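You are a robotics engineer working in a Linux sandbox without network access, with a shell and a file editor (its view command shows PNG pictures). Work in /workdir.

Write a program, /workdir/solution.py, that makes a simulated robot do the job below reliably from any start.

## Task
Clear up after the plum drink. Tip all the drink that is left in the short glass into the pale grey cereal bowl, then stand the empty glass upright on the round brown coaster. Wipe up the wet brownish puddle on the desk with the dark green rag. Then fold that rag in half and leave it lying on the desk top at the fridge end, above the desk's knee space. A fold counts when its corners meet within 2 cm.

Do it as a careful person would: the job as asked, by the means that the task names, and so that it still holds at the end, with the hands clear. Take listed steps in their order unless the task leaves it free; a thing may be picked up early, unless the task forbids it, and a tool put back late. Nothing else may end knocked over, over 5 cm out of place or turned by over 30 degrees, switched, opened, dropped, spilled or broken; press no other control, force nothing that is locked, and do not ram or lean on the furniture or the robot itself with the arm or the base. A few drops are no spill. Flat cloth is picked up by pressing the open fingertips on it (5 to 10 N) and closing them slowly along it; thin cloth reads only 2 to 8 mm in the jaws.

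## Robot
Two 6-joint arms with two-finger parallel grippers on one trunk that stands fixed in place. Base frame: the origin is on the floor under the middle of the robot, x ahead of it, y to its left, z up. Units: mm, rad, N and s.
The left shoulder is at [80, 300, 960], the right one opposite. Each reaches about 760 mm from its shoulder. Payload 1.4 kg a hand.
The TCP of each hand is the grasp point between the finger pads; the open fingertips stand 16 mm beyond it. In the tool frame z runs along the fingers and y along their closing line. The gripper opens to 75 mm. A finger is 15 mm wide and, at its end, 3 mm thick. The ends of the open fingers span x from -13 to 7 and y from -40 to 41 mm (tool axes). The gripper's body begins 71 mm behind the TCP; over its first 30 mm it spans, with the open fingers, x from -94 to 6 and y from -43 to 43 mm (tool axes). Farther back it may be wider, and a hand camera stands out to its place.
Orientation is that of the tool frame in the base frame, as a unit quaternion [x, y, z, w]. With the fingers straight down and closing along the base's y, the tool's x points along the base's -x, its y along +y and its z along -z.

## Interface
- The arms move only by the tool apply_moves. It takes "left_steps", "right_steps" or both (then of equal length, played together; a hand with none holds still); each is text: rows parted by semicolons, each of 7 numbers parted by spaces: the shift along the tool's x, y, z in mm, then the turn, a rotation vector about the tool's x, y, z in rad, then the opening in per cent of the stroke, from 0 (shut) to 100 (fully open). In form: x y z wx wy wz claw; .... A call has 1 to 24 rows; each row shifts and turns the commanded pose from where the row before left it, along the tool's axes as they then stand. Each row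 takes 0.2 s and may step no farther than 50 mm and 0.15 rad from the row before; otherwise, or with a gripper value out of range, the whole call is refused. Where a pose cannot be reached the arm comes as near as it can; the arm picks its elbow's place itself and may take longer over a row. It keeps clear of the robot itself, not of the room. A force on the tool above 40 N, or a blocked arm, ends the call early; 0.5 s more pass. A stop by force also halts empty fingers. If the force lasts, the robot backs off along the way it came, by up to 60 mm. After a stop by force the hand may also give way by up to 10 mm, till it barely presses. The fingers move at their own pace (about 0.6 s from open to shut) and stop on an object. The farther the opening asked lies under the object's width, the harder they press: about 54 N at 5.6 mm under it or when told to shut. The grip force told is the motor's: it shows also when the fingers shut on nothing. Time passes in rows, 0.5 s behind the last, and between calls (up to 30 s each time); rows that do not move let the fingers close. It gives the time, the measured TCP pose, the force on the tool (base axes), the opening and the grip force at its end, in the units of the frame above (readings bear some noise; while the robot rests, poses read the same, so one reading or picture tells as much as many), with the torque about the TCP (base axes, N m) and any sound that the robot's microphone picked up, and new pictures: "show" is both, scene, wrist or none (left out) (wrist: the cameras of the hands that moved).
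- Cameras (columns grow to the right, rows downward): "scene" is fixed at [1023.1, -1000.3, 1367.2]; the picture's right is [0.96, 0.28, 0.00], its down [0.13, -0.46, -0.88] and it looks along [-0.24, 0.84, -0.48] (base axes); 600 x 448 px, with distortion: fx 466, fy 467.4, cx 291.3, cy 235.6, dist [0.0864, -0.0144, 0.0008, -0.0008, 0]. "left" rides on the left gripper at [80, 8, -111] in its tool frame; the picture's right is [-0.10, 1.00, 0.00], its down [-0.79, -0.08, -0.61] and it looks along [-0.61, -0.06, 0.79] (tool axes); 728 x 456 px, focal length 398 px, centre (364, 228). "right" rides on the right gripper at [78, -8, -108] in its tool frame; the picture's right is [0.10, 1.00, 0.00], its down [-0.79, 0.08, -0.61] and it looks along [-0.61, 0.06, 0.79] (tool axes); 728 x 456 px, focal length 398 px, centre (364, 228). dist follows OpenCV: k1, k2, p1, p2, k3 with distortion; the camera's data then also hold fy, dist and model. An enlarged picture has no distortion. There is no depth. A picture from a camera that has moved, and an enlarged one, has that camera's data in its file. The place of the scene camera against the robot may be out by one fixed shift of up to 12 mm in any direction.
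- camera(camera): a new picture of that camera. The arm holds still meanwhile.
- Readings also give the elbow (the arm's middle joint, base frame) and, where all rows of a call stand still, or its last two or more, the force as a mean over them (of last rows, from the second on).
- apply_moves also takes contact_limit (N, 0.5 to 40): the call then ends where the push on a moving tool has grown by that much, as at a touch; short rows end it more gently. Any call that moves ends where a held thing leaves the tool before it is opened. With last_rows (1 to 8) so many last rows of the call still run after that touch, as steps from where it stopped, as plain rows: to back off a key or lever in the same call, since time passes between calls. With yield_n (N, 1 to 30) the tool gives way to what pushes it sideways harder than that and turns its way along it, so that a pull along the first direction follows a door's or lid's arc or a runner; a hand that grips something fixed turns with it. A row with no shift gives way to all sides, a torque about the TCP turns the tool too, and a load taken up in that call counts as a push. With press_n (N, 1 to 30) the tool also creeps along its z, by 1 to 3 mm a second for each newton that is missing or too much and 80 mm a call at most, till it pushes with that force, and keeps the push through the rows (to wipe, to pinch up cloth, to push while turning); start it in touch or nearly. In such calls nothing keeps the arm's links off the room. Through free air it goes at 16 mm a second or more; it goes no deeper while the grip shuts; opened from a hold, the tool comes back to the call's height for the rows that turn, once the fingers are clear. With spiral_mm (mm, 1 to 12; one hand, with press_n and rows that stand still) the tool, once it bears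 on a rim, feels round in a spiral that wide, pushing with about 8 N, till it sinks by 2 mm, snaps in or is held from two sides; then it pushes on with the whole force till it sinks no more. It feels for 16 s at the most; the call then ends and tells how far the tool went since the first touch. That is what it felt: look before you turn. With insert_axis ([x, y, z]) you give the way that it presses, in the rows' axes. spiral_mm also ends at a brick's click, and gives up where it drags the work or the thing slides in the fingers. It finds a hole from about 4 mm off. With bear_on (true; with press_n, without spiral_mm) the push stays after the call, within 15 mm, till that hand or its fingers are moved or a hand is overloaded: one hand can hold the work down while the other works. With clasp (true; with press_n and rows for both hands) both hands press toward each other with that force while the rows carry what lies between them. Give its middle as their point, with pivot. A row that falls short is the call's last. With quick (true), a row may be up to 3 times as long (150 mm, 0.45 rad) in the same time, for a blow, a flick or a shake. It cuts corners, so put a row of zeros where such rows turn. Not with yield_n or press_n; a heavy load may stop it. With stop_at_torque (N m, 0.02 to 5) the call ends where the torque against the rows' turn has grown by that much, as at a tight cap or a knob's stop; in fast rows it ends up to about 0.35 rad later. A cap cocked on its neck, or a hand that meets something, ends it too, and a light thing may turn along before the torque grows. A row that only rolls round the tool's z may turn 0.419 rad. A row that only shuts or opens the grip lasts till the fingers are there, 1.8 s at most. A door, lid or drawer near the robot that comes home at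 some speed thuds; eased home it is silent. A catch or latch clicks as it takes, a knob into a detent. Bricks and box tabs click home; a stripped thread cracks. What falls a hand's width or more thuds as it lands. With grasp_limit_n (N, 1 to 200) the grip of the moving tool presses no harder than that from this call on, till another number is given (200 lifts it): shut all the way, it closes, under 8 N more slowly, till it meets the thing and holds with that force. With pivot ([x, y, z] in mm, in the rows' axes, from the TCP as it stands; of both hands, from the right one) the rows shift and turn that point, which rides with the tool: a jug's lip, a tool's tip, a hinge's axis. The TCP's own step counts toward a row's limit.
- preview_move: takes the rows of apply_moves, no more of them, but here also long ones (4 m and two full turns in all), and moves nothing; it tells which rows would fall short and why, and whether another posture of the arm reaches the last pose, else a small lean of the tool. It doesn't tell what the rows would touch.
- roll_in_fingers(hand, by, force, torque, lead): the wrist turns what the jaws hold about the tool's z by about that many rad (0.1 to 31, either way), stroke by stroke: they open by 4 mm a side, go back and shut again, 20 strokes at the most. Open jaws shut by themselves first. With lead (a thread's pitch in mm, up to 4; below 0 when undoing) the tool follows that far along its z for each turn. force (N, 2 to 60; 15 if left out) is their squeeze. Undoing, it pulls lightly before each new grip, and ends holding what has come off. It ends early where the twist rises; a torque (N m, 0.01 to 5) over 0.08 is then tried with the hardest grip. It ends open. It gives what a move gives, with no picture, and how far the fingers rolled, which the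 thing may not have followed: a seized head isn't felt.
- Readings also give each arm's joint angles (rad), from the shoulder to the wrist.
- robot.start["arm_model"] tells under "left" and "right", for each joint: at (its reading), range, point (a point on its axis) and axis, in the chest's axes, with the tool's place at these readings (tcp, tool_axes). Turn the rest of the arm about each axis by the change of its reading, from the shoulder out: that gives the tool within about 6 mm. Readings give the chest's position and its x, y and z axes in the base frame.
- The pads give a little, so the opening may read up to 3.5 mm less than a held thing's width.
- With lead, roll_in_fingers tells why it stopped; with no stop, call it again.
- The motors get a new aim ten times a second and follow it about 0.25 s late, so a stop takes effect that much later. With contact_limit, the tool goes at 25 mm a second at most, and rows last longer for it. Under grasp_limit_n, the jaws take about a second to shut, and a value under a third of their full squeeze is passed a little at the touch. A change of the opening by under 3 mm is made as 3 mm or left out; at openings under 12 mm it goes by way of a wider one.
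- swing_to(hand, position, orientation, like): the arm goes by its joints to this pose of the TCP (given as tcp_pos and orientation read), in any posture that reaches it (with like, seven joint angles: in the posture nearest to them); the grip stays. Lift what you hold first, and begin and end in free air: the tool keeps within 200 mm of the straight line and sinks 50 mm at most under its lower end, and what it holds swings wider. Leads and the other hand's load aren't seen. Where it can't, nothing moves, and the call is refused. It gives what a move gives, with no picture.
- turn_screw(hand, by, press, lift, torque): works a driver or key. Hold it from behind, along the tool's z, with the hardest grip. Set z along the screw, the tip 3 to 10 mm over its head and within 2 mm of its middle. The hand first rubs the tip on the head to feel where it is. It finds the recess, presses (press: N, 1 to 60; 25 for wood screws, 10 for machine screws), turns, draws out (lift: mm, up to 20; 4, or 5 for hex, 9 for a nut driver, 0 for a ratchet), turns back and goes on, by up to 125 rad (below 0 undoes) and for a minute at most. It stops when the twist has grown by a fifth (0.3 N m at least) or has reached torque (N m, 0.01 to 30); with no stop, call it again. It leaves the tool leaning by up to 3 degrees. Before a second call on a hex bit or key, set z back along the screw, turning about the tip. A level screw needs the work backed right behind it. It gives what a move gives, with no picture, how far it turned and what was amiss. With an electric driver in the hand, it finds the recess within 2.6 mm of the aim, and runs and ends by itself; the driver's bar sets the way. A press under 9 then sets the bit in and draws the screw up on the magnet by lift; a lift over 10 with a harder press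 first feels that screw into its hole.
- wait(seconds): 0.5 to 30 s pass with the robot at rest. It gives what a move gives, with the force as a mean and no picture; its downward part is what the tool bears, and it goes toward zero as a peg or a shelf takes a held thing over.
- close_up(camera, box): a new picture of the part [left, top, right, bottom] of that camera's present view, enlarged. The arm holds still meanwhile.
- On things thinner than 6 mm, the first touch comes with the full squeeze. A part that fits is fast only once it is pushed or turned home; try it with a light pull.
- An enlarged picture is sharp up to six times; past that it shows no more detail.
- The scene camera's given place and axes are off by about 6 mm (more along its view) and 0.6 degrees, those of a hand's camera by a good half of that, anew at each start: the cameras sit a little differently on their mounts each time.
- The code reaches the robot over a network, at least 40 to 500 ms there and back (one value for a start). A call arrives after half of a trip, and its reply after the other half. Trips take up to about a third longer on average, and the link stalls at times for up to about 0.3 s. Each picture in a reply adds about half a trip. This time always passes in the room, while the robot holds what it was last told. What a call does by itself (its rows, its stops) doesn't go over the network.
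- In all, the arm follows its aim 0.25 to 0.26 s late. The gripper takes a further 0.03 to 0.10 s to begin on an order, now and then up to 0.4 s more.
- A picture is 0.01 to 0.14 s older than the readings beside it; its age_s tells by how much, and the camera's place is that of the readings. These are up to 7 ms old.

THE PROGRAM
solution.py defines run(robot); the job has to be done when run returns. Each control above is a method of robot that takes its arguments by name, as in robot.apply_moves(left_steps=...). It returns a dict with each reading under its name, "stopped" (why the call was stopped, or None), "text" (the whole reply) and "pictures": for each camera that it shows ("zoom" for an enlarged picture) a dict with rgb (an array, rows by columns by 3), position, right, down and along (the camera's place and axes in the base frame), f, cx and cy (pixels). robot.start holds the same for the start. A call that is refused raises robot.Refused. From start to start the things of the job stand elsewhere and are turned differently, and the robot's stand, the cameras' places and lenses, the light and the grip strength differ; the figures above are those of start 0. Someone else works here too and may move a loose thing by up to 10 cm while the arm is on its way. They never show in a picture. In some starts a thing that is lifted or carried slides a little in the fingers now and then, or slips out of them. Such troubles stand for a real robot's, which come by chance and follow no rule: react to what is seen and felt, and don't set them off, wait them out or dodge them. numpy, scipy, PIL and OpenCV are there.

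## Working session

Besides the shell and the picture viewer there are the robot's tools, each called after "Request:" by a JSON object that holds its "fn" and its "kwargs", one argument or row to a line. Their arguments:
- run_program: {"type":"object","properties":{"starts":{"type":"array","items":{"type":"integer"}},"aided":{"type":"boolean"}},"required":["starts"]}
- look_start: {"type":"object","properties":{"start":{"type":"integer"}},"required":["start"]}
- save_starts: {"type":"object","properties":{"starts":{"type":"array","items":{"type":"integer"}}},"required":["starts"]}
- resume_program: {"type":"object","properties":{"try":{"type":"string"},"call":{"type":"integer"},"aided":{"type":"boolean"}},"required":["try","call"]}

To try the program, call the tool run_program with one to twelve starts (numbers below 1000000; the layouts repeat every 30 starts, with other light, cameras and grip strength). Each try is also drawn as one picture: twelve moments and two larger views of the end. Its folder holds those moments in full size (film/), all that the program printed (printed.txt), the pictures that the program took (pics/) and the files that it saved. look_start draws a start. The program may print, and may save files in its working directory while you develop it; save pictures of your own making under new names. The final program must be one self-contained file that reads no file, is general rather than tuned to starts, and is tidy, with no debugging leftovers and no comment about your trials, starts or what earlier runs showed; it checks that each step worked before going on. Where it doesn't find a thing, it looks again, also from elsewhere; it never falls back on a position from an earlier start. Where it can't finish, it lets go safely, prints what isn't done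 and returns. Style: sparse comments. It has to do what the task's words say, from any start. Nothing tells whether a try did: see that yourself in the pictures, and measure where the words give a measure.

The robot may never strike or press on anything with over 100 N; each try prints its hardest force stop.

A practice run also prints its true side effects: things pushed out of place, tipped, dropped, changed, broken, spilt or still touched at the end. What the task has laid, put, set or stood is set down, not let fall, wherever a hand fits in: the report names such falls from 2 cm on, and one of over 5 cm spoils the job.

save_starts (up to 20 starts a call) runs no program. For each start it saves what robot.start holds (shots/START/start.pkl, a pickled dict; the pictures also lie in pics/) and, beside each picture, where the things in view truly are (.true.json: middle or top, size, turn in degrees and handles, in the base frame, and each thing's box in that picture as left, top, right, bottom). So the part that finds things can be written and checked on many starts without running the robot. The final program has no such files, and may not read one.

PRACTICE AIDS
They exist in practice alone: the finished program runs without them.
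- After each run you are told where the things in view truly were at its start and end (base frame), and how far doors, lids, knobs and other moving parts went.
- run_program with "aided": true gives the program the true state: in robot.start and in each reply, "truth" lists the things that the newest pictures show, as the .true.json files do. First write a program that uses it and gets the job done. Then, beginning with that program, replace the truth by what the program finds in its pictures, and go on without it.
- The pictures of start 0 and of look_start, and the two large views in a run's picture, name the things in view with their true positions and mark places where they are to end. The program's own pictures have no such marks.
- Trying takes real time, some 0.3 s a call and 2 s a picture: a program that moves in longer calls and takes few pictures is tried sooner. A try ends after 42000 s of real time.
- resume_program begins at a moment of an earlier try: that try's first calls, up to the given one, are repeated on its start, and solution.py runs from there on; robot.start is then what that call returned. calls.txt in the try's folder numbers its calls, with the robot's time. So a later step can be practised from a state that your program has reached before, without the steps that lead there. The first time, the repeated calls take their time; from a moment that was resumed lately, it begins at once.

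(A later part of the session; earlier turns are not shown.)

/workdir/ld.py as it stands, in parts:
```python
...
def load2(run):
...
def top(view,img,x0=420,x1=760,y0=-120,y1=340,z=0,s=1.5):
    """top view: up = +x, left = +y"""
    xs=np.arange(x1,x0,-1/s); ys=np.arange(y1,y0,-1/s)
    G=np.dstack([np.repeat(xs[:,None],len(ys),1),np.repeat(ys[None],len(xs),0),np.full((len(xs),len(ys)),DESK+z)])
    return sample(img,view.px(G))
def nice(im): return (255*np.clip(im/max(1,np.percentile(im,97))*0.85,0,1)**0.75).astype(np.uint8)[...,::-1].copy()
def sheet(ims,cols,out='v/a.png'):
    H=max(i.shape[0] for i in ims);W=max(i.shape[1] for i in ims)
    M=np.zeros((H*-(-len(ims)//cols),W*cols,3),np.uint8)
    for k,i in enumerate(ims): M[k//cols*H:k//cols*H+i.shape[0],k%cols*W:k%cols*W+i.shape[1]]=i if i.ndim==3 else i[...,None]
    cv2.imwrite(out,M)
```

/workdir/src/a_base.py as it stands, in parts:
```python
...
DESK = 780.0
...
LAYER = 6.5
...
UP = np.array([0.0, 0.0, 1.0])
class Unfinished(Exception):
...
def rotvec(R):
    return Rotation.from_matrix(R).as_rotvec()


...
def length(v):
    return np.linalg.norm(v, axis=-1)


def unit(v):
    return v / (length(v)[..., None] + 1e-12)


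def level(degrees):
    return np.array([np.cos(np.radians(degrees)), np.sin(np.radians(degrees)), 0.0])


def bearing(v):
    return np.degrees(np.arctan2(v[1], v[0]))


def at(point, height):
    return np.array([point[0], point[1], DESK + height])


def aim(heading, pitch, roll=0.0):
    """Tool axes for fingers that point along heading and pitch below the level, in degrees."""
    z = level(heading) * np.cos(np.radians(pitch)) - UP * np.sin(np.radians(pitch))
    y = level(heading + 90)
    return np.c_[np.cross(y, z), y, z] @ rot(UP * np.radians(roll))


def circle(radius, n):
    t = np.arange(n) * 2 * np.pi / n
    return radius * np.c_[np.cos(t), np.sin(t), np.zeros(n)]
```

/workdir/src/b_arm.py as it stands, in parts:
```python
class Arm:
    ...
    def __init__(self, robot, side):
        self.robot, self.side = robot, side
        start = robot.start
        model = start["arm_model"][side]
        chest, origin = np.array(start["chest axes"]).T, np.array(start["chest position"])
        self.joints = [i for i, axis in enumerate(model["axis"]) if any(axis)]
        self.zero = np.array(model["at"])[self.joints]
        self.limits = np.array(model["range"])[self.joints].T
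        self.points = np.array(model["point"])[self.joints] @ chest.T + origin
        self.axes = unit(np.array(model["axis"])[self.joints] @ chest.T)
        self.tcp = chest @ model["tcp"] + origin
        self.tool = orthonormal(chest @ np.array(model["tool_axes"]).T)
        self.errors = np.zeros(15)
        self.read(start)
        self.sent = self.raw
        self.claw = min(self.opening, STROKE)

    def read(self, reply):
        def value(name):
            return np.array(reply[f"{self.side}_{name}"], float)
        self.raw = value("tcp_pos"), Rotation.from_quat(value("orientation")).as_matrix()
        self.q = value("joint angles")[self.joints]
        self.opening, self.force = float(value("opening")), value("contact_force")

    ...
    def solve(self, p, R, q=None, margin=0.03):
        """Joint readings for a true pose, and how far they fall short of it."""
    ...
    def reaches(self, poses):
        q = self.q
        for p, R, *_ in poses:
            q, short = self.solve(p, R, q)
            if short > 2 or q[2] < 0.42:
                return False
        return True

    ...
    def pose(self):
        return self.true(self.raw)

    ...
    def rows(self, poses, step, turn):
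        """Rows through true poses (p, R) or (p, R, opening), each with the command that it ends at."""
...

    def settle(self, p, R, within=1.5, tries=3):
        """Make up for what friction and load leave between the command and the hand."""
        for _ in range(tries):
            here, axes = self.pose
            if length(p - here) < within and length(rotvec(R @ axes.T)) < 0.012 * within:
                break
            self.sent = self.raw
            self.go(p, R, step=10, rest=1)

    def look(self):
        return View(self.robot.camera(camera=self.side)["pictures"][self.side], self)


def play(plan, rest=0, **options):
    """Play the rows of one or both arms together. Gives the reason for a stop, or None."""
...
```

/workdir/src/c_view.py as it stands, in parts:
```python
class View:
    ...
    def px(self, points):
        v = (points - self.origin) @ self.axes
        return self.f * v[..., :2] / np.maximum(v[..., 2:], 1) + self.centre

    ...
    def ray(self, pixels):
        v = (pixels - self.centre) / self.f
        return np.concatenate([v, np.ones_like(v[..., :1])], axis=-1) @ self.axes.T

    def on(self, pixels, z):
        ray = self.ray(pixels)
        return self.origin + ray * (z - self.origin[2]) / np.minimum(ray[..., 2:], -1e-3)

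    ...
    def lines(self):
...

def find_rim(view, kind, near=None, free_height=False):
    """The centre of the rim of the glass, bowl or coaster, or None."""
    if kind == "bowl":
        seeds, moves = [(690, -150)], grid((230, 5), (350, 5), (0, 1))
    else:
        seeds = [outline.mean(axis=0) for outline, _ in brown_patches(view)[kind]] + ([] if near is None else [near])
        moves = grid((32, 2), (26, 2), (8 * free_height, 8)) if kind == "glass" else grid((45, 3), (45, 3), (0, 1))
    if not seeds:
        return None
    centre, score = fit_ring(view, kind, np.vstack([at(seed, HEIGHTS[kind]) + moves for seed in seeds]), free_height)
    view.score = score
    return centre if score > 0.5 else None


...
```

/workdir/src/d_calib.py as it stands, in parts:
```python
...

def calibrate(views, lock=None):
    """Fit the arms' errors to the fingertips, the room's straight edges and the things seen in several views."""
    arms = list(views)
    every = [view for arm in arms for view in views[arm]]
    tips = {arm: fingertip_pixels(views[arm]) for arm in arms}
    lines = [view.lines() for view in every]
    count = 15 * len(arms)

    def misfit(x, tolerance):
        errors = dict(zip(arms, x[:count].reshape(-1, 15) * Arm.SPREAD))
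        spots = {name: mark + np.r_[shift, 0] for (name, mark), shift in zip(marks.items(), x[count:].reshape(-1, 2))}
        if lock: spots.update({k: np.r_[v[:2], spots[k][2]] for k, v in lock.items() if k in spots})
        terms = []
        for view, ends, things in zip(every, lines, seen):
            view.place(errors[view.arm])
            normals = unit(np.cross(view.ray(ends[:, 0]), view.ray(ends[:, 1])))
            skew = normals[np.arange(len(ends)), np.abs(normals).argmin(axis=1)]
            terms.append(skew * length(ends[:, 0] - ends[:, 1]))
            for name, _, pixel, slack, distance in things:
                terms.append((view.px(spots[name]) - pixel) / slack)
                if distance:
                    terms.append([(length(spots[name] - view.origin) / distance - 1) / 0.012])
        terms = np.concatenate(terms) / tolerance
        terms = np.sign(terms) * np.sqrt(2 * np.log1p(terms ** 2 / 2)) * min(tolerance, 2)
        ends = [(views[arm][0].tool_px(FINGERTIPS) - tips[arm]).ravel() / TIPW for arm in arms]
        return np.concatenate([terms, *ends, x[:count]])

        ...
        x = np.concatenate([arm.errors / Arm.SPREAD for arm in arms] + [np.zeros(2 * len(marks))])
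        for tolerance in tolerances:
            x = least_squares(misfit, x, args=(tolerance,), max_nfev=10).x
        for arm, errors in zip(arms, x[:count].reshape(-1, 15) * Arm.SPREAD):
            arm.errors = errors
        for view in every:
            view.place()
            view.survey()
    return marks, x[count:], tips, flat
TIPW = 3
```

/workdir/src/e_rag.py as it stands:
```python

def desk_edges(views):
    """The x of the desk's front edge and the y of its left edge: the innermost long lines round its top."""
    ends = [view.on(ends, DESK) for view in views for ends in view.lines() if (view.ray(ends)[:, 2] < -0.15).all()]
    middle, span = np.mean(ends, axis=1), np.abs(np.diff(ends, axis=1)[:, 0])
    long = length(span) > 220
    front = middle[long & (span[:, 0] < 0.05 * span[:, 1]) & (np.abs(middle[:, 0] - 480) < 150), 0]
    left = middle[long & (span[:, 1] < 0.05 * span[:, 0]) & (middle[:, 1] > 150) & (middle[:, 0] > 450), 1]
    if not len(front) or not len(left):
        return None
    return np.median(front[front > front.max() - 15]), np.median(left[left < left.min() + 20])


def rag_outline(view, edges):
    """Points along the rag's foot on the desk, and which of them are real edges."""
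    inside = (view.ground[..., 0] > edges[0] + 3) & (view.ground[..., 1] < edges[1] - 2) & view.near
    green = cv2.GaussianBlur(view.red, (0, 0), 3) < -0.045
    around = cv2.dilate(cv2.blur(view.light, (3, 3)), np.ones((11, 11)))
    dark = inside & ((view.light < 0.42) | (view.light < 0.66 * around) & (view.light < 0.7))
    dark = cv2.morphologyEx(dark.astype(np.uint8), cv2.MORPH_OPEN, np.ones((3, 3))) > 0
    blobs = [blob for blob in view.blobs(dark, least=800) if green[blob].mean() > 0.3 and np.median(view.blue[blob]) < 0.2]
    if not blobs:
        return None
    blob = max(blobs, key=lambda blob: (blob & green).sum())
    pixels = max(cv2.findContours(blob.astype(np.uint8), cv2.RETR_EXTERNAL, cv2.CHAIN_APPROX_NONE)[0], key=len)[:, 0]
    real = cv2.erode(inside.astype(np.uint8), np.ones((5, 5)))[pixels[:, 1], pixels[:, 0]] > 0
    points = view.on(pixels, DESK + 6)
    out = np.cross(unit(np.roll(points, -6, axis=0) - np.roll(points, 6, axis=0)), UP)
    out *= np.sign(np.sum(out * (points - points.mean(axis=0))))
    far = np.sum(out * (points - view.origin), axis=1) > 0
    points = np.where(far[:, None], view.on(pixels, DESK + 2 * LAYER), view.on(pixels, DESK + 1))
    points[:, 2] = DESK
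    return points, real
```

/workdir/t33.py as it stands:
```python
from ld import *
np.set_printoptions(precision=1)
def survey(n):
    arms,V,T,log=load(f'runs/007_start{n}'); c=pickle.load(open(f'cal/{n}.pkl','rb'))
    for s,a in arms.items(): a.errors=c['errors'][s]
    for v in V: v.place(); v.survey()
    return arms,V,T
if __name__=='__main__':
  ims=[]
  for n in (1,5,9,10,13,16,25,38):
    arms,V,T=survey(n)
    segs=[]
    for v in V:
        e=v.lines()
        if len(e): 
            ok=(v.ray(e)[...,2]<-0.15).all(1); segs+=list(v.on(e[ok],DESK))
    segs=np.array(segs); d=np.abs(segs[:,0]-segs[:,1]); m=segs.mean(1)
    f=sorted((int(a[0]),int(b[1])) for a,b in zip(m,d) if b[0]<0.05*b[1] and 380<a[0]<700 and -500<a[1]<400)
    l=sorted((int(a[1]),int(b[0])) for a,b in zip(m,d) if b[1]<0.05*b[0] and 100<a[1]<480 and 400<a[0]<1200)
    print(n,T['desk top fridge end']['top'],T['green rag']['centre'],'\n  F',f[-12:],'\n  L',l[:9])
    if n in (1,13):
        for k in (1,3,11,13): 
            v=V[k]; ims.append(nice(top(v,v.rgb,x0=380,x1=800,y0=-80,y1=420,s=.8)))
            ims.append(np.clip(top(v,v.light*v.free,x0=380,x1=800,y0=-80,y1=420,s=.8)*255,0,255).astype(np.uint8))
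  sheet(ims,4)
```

View /workdir/v/a.png

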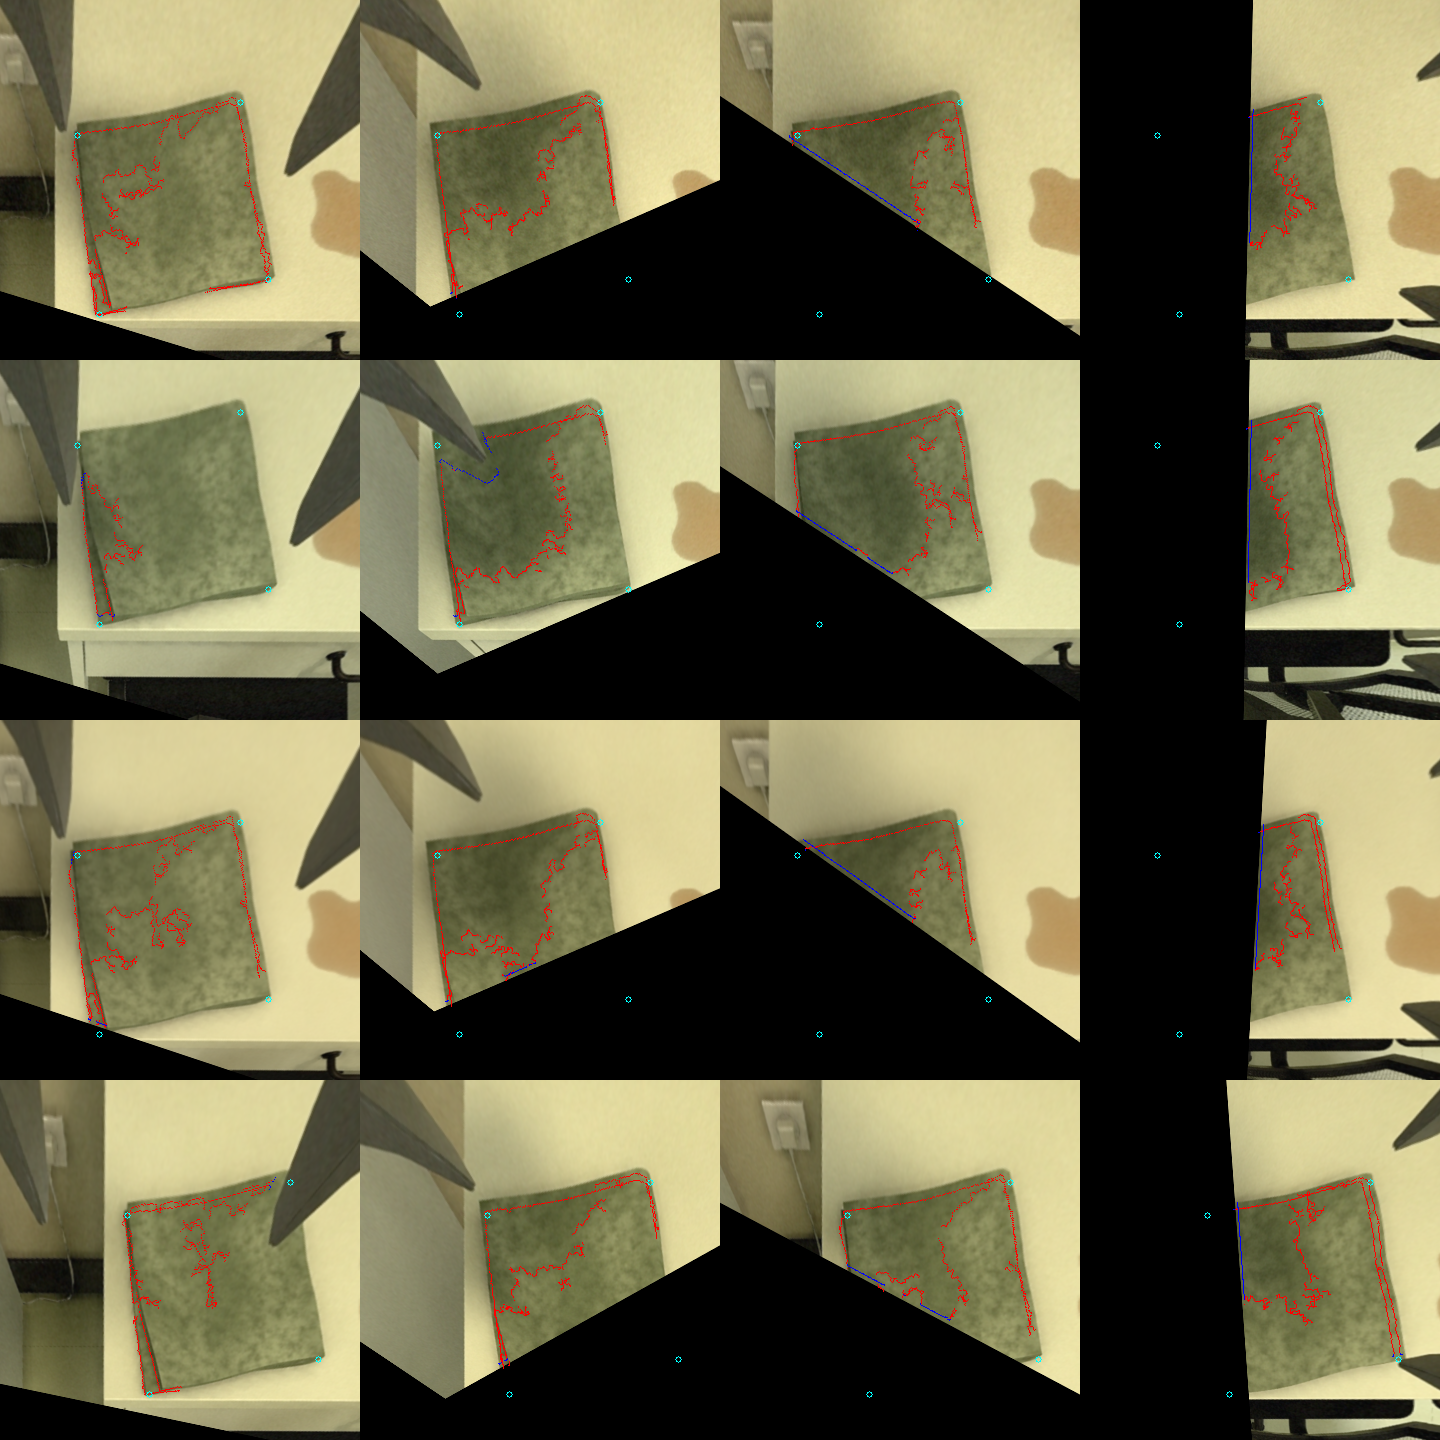

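```bash
cd /workdir; cat > t35.py <<'E'
from t33 import *
ims=[]
def add(v,**k):
    for ch,g,o in ((v.light,255,0),(cv2.GaussianBlur(v.red,(0,0),1.5),700,150),(cv2.GaussianBlur(v.blue,(0,0),1.5),700,128)):
        ims.append(np.clip(top(v,ch,s=.8,z=3,**k)*g+o,0,255).astype(np.uint8))
for n,k in ((1,1),(13,3),(25,3),(5,1)):
    arms,V,T=survey(n); add(V[k],x0=400,x1=760,y0=20,y1=380)
for n in (1,25):
    arms,V,log=load2(f'runs/016_start{n}')
    for v in V[-3:-1]: add(v,x0=400,x1=760,y0=-30,y1=330)
sheet(ims,6)
E
python3 t35.py && echo ok
```

```text
ok
```

View /workdir/v/a.png

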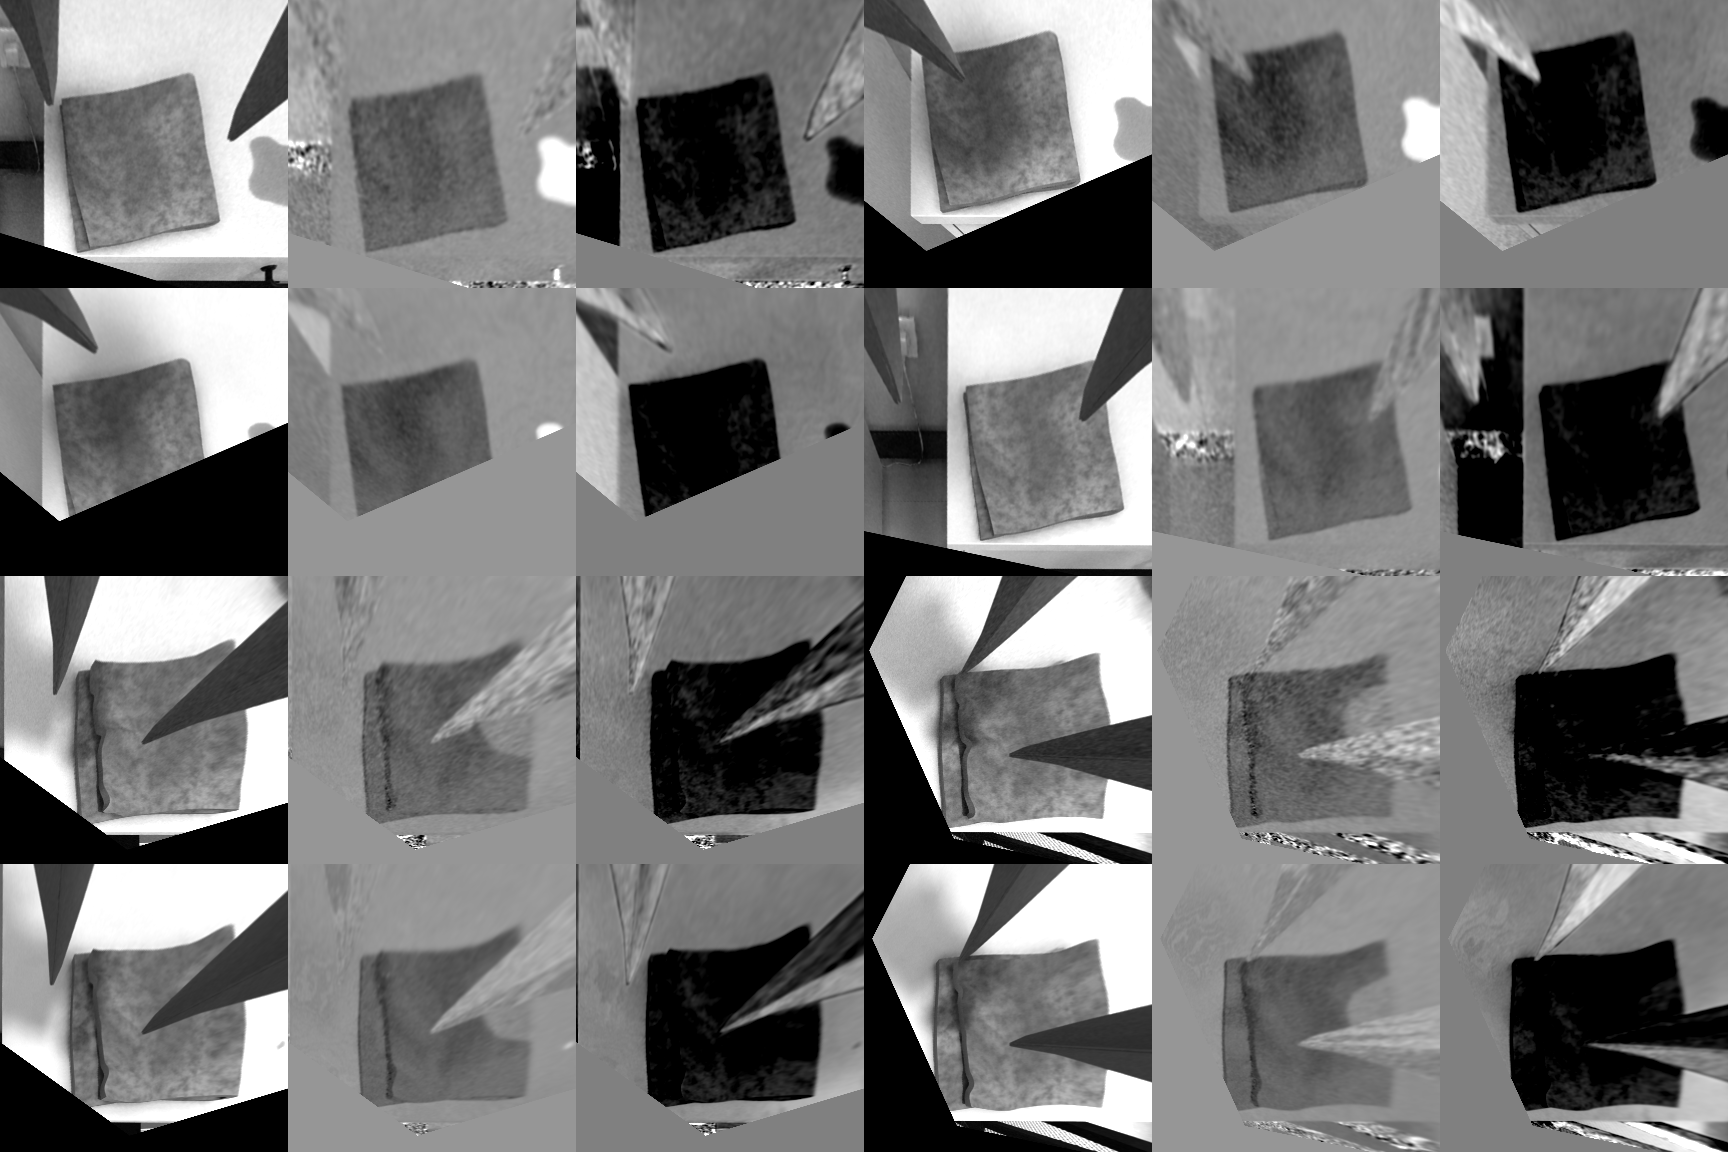

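```bash
cd /workdir; python3 - <<'E'
import re
s=open('src/d_calib.py').read()
s=s.replace("def calibrate(views, lock=None):","def calibrate(views):")
s=s.replace("        if lock: spots.update({k: np.r_[v[:2], spots[k][2]] for k, v in lock.items() if k in spots})\n","")
s=s.replace("/ TIPW for","/ 3 for").replace("TIPW = 3\n","")
s=s.replace("    return marks, x[count:], tips, flat\n","    return {name: at(mark[:2] + shift, 0) for (name, mark), shift in zip(marks.items(), x[count:].reshape(-1, 2))}\n")
s=s.replace('''"""Fit the arms' errors to the fingertips, the room's straight edges and the things seen in several views."""''','''"""Fit the arms' errors to the fingertips, the room's straight edges and the things in view. Gives their places."""''')
open('src/d_calib.py','w').write(s)
s=open('src/c_view.py').read()
s=s.replace("def find_rim(view, kind, near=None, free_height=False):","def find_rim(view, kind, near=None, free_height=False, least=0.5):").replace("return centre if score > 0.5 else None","return centre if score > least else None")
s+='''

def find_drink(view, near):
    """The glass's place from the width of the drink in it, seen from the side."""
    distance, heading = length(at(near, 26) - view.origin), bearing(near - view.origin)
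    size = view.f * 35 / distance
    mask = cv2.morphologyEx(((view.red > 0.12) & (view.free > 0)).astype(np.uint8), cv2.MORPH_CLOSE, np.ones((3, 9)))
    n, labels, stats, middles = cv2.connectedComponentsWithStats(mask)
    bands = [k for k in range(1, n) if stats[k, cv2.CC_STAT_AREA] > 0.15 * size ** 2
             and length(middles[k] - view.px(at(near, 26))) < 0.6 * size]
    if not bands:
        return None
    rays = view.ray(np.argwhere(labels == max(bands, key=lambda k: stats[k, cv2.CC_STAT_AREA]))[:, ::-1])
    sides = np.arctan2(rays @ level(heading + 90), rays @ level(heading))
    return at(view.origin + 34.2 / np.sin(np.ptp(sides) / 2) * level(heading + np.degrees(sides.min() + sides.max()) / 2), 0)
'''
open('src/c_view.py','w').write(s)
s=open('src/b_arm.py').read()
a=s.index("    def settle(self"); b=s.index("    def look(self")
s=s[:a]+'''    def vantage(self, spot, distance, height, below=12):
        """The nearest pose in reach from which the camera sees the spot, so many degrees below its middle."""
        heading = bearing(spot - self.shoulder)
        for distance in range(distance, distance + 400, 20):
            R = aim(heading, min(np.degrees(np.arctan2(height, distance)) + CAMERA_SLANT - below, 88))
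            p = at(spot - distance * level(heading), height) - R @ CAMERA
            if self.reaches([(p, R), (p + 25 * level(heading), R)]):
                break
        return p, R

'''+s[b:]
s=s.replace("        self.errors = np.zeros(15)\n","        self.shoulder = at(self.points[0], 0)\n        self.errors = np.zeros(15)\n")
s+='''

def move(paths, step=30.0, turn=0.12, rest=0):
    """Take one or both arms along their paths; after a stop, try the rest of the way once more."""
    stopped = play({arm: arm.rows(path, step, turn) for arm, path in paths.items()}, rest)
    if stopped and "force" in stopped:
        raise Unfinished(f"an arm met something ({stopped})")
    if stopped:
        play({arm: arm.rows(path[-1:], step / 2, turn) for arm, path in paths.items()}, rest)


def settle(goals, within=1.5, tries=3):
    """Make up for what friction and load leave between the commands and the hands."""
    for _ in range(tries):
        off = [arm for arm, (p, R, *_) in goals.items()
               if length(p - arm.pose[0]) > within or length(rotvec(R @ arm.pose[1].T)) > 0.012 * within]
        if not off:
            break
        for arm in off:
            arm.sent = arm.raw
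        play({arm: arm.rows([goals[arm]], 10, 0.1) for arm in off}, rest=1)
'''
open('src/b_arm.py','w').write(s)
s=open('src/a_base.py').read()
s=s.replace("UP = np","CAMERA, CAMERA_SLANT = np.array([80.0, 0.0, -110.0]), 37.7\nTIP = np.array([6.0, 0.0, 16.0])\nUP = np")
open('src/a_base.py','w').write(s)
s=open('src/e_rag.py').read()
a=s.index("def rag_outline")
s='''

def desk_edges(views):
    """The x of the desk's front edge and the y of its left edge: the innermost long lines round its top."""
    ends = np.array([view.on(ends, DESK) for view in views for ends in view.lines() if (view.ray(ends)[:, 2] < -0.15).all()])
    middle, span = ends.mean(axis=1), np.abs(ends[:, 0] - ends[:, 1])
    edges = []
    for k, inward, likely in ((0, 1, np.abs(middle[:, 0] - 480) < 150), (1, -1, (middle[:, 1] > 150) & (middle[:, 0] > 450))):
        chosen = likely & (span[:, k] < 0.05 * span[:, 1 - k]) & (span[:, 1 - k] > 120)
        places, lengths = inward * middle[chosen, k], span[chosen, 1 - k]
        backed = places[(np.abs(places - places[:, None]) < 6) @ lengths > 650]
        if not len(backed):
            return None
        edges.append(inward * np.median(backed[backed > backed.max() - 12]))
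    return edges


def rag_outline(view, edges):
    """Points along the rag's foot on the desk, and which of them are real edges and not cut-offs."""
    inside = (view.ground[..., 0] > edges[0] + 2) & (view.ground[..., 1] < edges[1] - 2) & view.near
    red, blue = (cv2.GaussianBlur(channel, (0, 0), 1.2) for channel in (view.red, view.blue))
    olive = inside & (blue < -0.075) & (red < 0.3 - 0.35 * view.light) & (view.light < 0.8)
    olive = cv2.morphologyEx(olive.astype(np.uint8), cv2.MORPH_OPEN, np.ones((3, 3)))
    olive = cv2.morphologyEx(olive, cv2.MORPH_CLOSE, np.ones((7, 7))) > 0
    blobs = [blob for blob in view.blobs(olive, least=1500) if (red[blob] < -0.04).mean() > 0.1 and np.median(view.light[blob]) > 0.15]
    if not blobs:
        return None
    pixels = max(cv2.findContours(max(blobs, key=np.sum).astype(np.uint8), cv2.RETR_EXTERNAL, cv2.CHAIN_APPROX_NONE)[0], key=len)[:, 0]
    real = cv2.erode(inside.astype(np.uint8), np.ones((5, 5)))[pixels[:, 1], pixels[:, 0]] > 0
    points = view.on(pixels, DESK + LAYER)
    out = np.cross(np.roll(points, -8, axis=0) - np.roll(points, 8, axis=0), UP)
    out *= np.sign(np.sum(out * (points - points.mean(axis=0))))
    far = np.sum(out * (points - view.origin), axis=1) > 0
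    points = np.where(far[:, None], view.on(pixels, DESK + 2 * LAYER), view.on(pixels, DESK + 1))
    points[:, 2] = DESK
    return points, real


class Rag:
    """The rag's footprint: its corners near left, far left, far right and near right."""

    def __init__(self, points):
        (x, y), size, angle = cv2.minAreaRect(points[:, :2].astype(np.float32))
        box = np.array([at(corner, 0) for corner in cv2.boxPoints(((x, y), size, angle))])
        turn = (angle + 45) % 90 - 45
        corners = box[np.argsort([(180 - bearing(corner - at((x, y), 0)) + turn) % 360 for corner in box])]
        for reach in (30, 12, 6):
            corners = np.array([self.corner(points, corners[k], corners[k - 1], corners[(k + 1) % 4], reach) for k in range(4)])
        self.corners, self.middle = corners, corners.mean(axis=0)
        self.along = unit(corners[1] - corners[0])
        self.out = np.cross(UP, self.along)
        self.turn = bearing(self.along)
        self.width, self.depth = length(corners[1] - corners[0]), (corners[:2] - corners[2:]).mean(axis=0) @ self.out

    @staticmethod
    def corner(points, guess, before, after, reach):
        normals, offsets = [], []
        for other in (before, after):
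            way = unit(other - guess)
            side = np.cross(UP, way)
            u, v = (points - guess) @ way, (points - guess) @ side
            for span in (0.45, 0.9):
                chosen = (u > 10) & (u < span * length(other - guess)) & (np.abs(v) < reach)
                if chosen.any() and np.ptp(u[chosen]) > 40:
                    slope, offset = np.polyfit(u[chosen], v[chosen], 1)
                    break
            else:
                slope, offset = 0, 0
            normals.append((side - slope * way)[:2])
            offsets.append(offset)
        return guess + np.r_[np.linalg.solve(normals, offsets), 0]
'''
open('src/e_rag.py','w').write(s)
E
./build.sh
cat > t34.py <<'E'
from t33 import *
ims=[]
def draw(v,E,T,x1=760,y1=380):
    im=nice(top(v,v.rgb,x0=x1-360,x1=x1,y0=y1-360,y1=y1,s=1,z=3)); o=rag_outline(v,E)
    if o is not None:
        for p,r in zip(*o): im[np.clip(int(x1-p[0]),0,359),np.clip(int(y1-p[1]),0,359)]=(0,0,255) if r else (255,0,0)
        g=Rag(o[0][o[1]]); cv2.polylines(im,[np.int32([(y1-c[1],x1-c[0]) for c in g.corners])],True,(255,255,255))
        print(o[1].mean().round(2),g.corners[:,:2].round().tolist(),round(g.turn),round(g.width),round(g.depth))
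    for c in T['green rag']['corners']: cv2.circle(im,(int(y1-c[1]),int(x1-c[0])),3,(255,255,0),1)
    ims.append(im)
for n in (1,13,25,5,9,10,16,38):
    arms,V,T=survey(n); E=desk_edges(V); print(n,np.array(E),arms['left'].shoulder)
    draw(V[1],E,T)
for n in (1,25):
    arms,V,log=load2(f'runs/016_start{n}')
    for v in V[-3:-1]: draw(v,(440,322),v.T,y1=330)
sheet(ims,4)
E
python3 t34.py && echo ok
```

```text
1 [440.9 326.2] [ 59.9 300.1 780. ]
1.0 [[446.0, 283.0], [626.0, 306.0], [660.0, 143.0], [479.0, 111.0]] 7 182 171
13 [508.5 325.1] [ 60.  299.9 780. ]
0.77 [[501.0, 282.0], [675.0, 305.0], [709.0, 140.0], [529.0, 109.0]] 7 175 171
25 [441.  329.8] [ 59.9 300.  780. ]
0.92 [[447.0, 288.0], [627.0, 310.0], [661.0, 146.0], [479.0, 116.0]] 7 182 171
5 [440.6 275.7] [ 60.  300.1 780. ]
0.87 [[445.0, 235.0], [627.0, 257.0], [660.0, 96.0], [479.0, 62.0]] 7 183 170
9 [442.9 371.6] [ 59.8 300.1 780. ]
0.83 [[449.0, 331.0], [627.0, 356.0], [661.0, 191.0], [481.0, 162.0]] 8 180 170
10 [440.9 277.3] [ 59.9 300.  780. ]
0.93 [[448.0, 238.0], [629.0, 259.0], [662.0, 96.0], [480.0, 66.0]] 7 183 170
16 [441.8 371.2] [ 60.1 299.9 780. ]
0.82 [[448.0, 331.0], [626.0, 354.0], [659.0, 190.0], [480.0, 160.0]] 7 179 170
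38 [440.9 324.6] [ 59.9 300.1 780. ]
0.93 [[444.0, 280.0], [622.0, 303.0], [655.0, 140.0], [477.0, 110.0]] 7 179 169
0.75 [[448.0, 230.0], [633.0, 238.0], [666.0, 30.0], [464.0, 55.0]] 2 185 192
0.74 [[452.0, 230.0], [630.0, 236.0], [648.0, 57.0], [464.0, 52.0]] 2 177 179
0.72 [[457.0, 238.0], [631.0, 241.0], [667.0, 35.0], [465.0, 55.0]] 1 174 195
0.67 [[459.0, 238.0], [635.0, 239.0], [651.0, 59.0], [463.0, 52.0]] 0 177 183
ok
```

View /workdir/v/a.png

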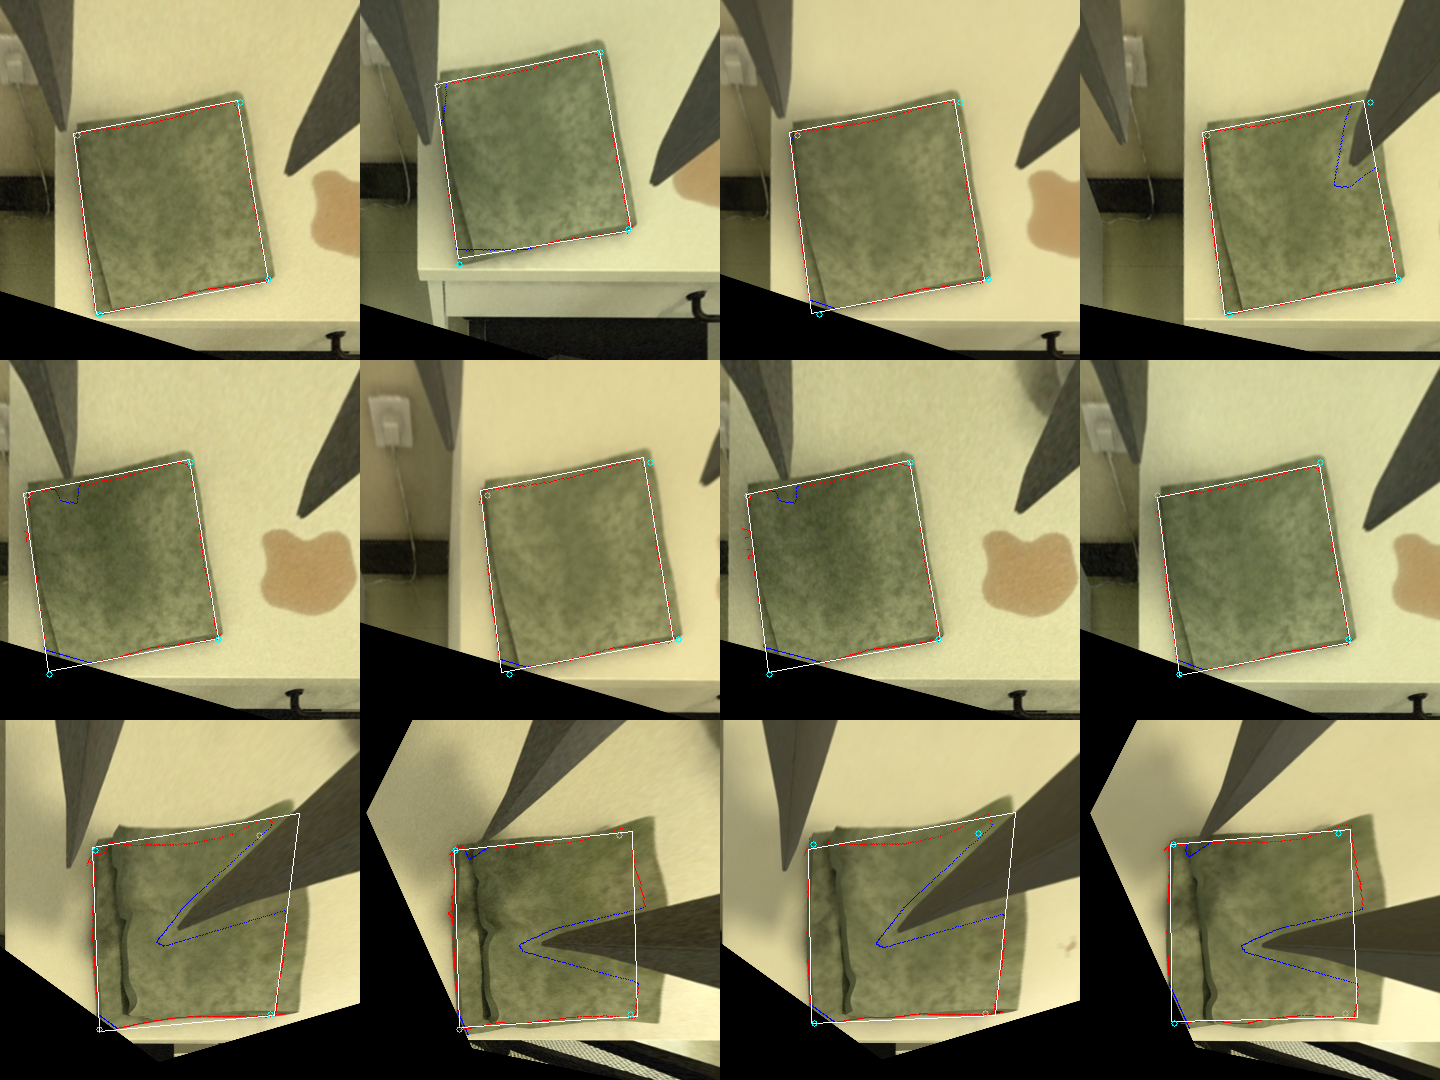

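```bash
cd /workdir; cat > t36.py <<'E'
from t33 import *
arms,V,T=survey(13)
for k,v in enumerate(V):
    for e in v.lines():
        if (v.ray(e)[:,2]<-.15).all():
            p=v.on(e,DESK); d=abs(p[0]-p[1])
            if d[0]<.05*d[1] and d[1]>120 and 495<p[0,0]<630: print(k,p[:,:2].round().tolist(),e.round().tolist())
l,r=arms['left'],arms['right']
for h in (-60,-75,-90):
  print(h,[(x,[p for p in (55,60,65,70,75,80) if l.reaches([(np.array([x,210,850.]),aim(h,p))])]) for x in (545,595)])
E
python3 t36.py
```

```text
-60 [(545, [55, 60, 65, 70, 75, 80]), (595, [55, 60, 65, 70, 75])]
-75 [(545, [55, 60, 65, 70, 75, 80]), (595, [55, 60, 65, 70, 75])]
-90 [(545, [55, 60, 65, 70, 75, 80]), (595, [55, 60, 65])]
```

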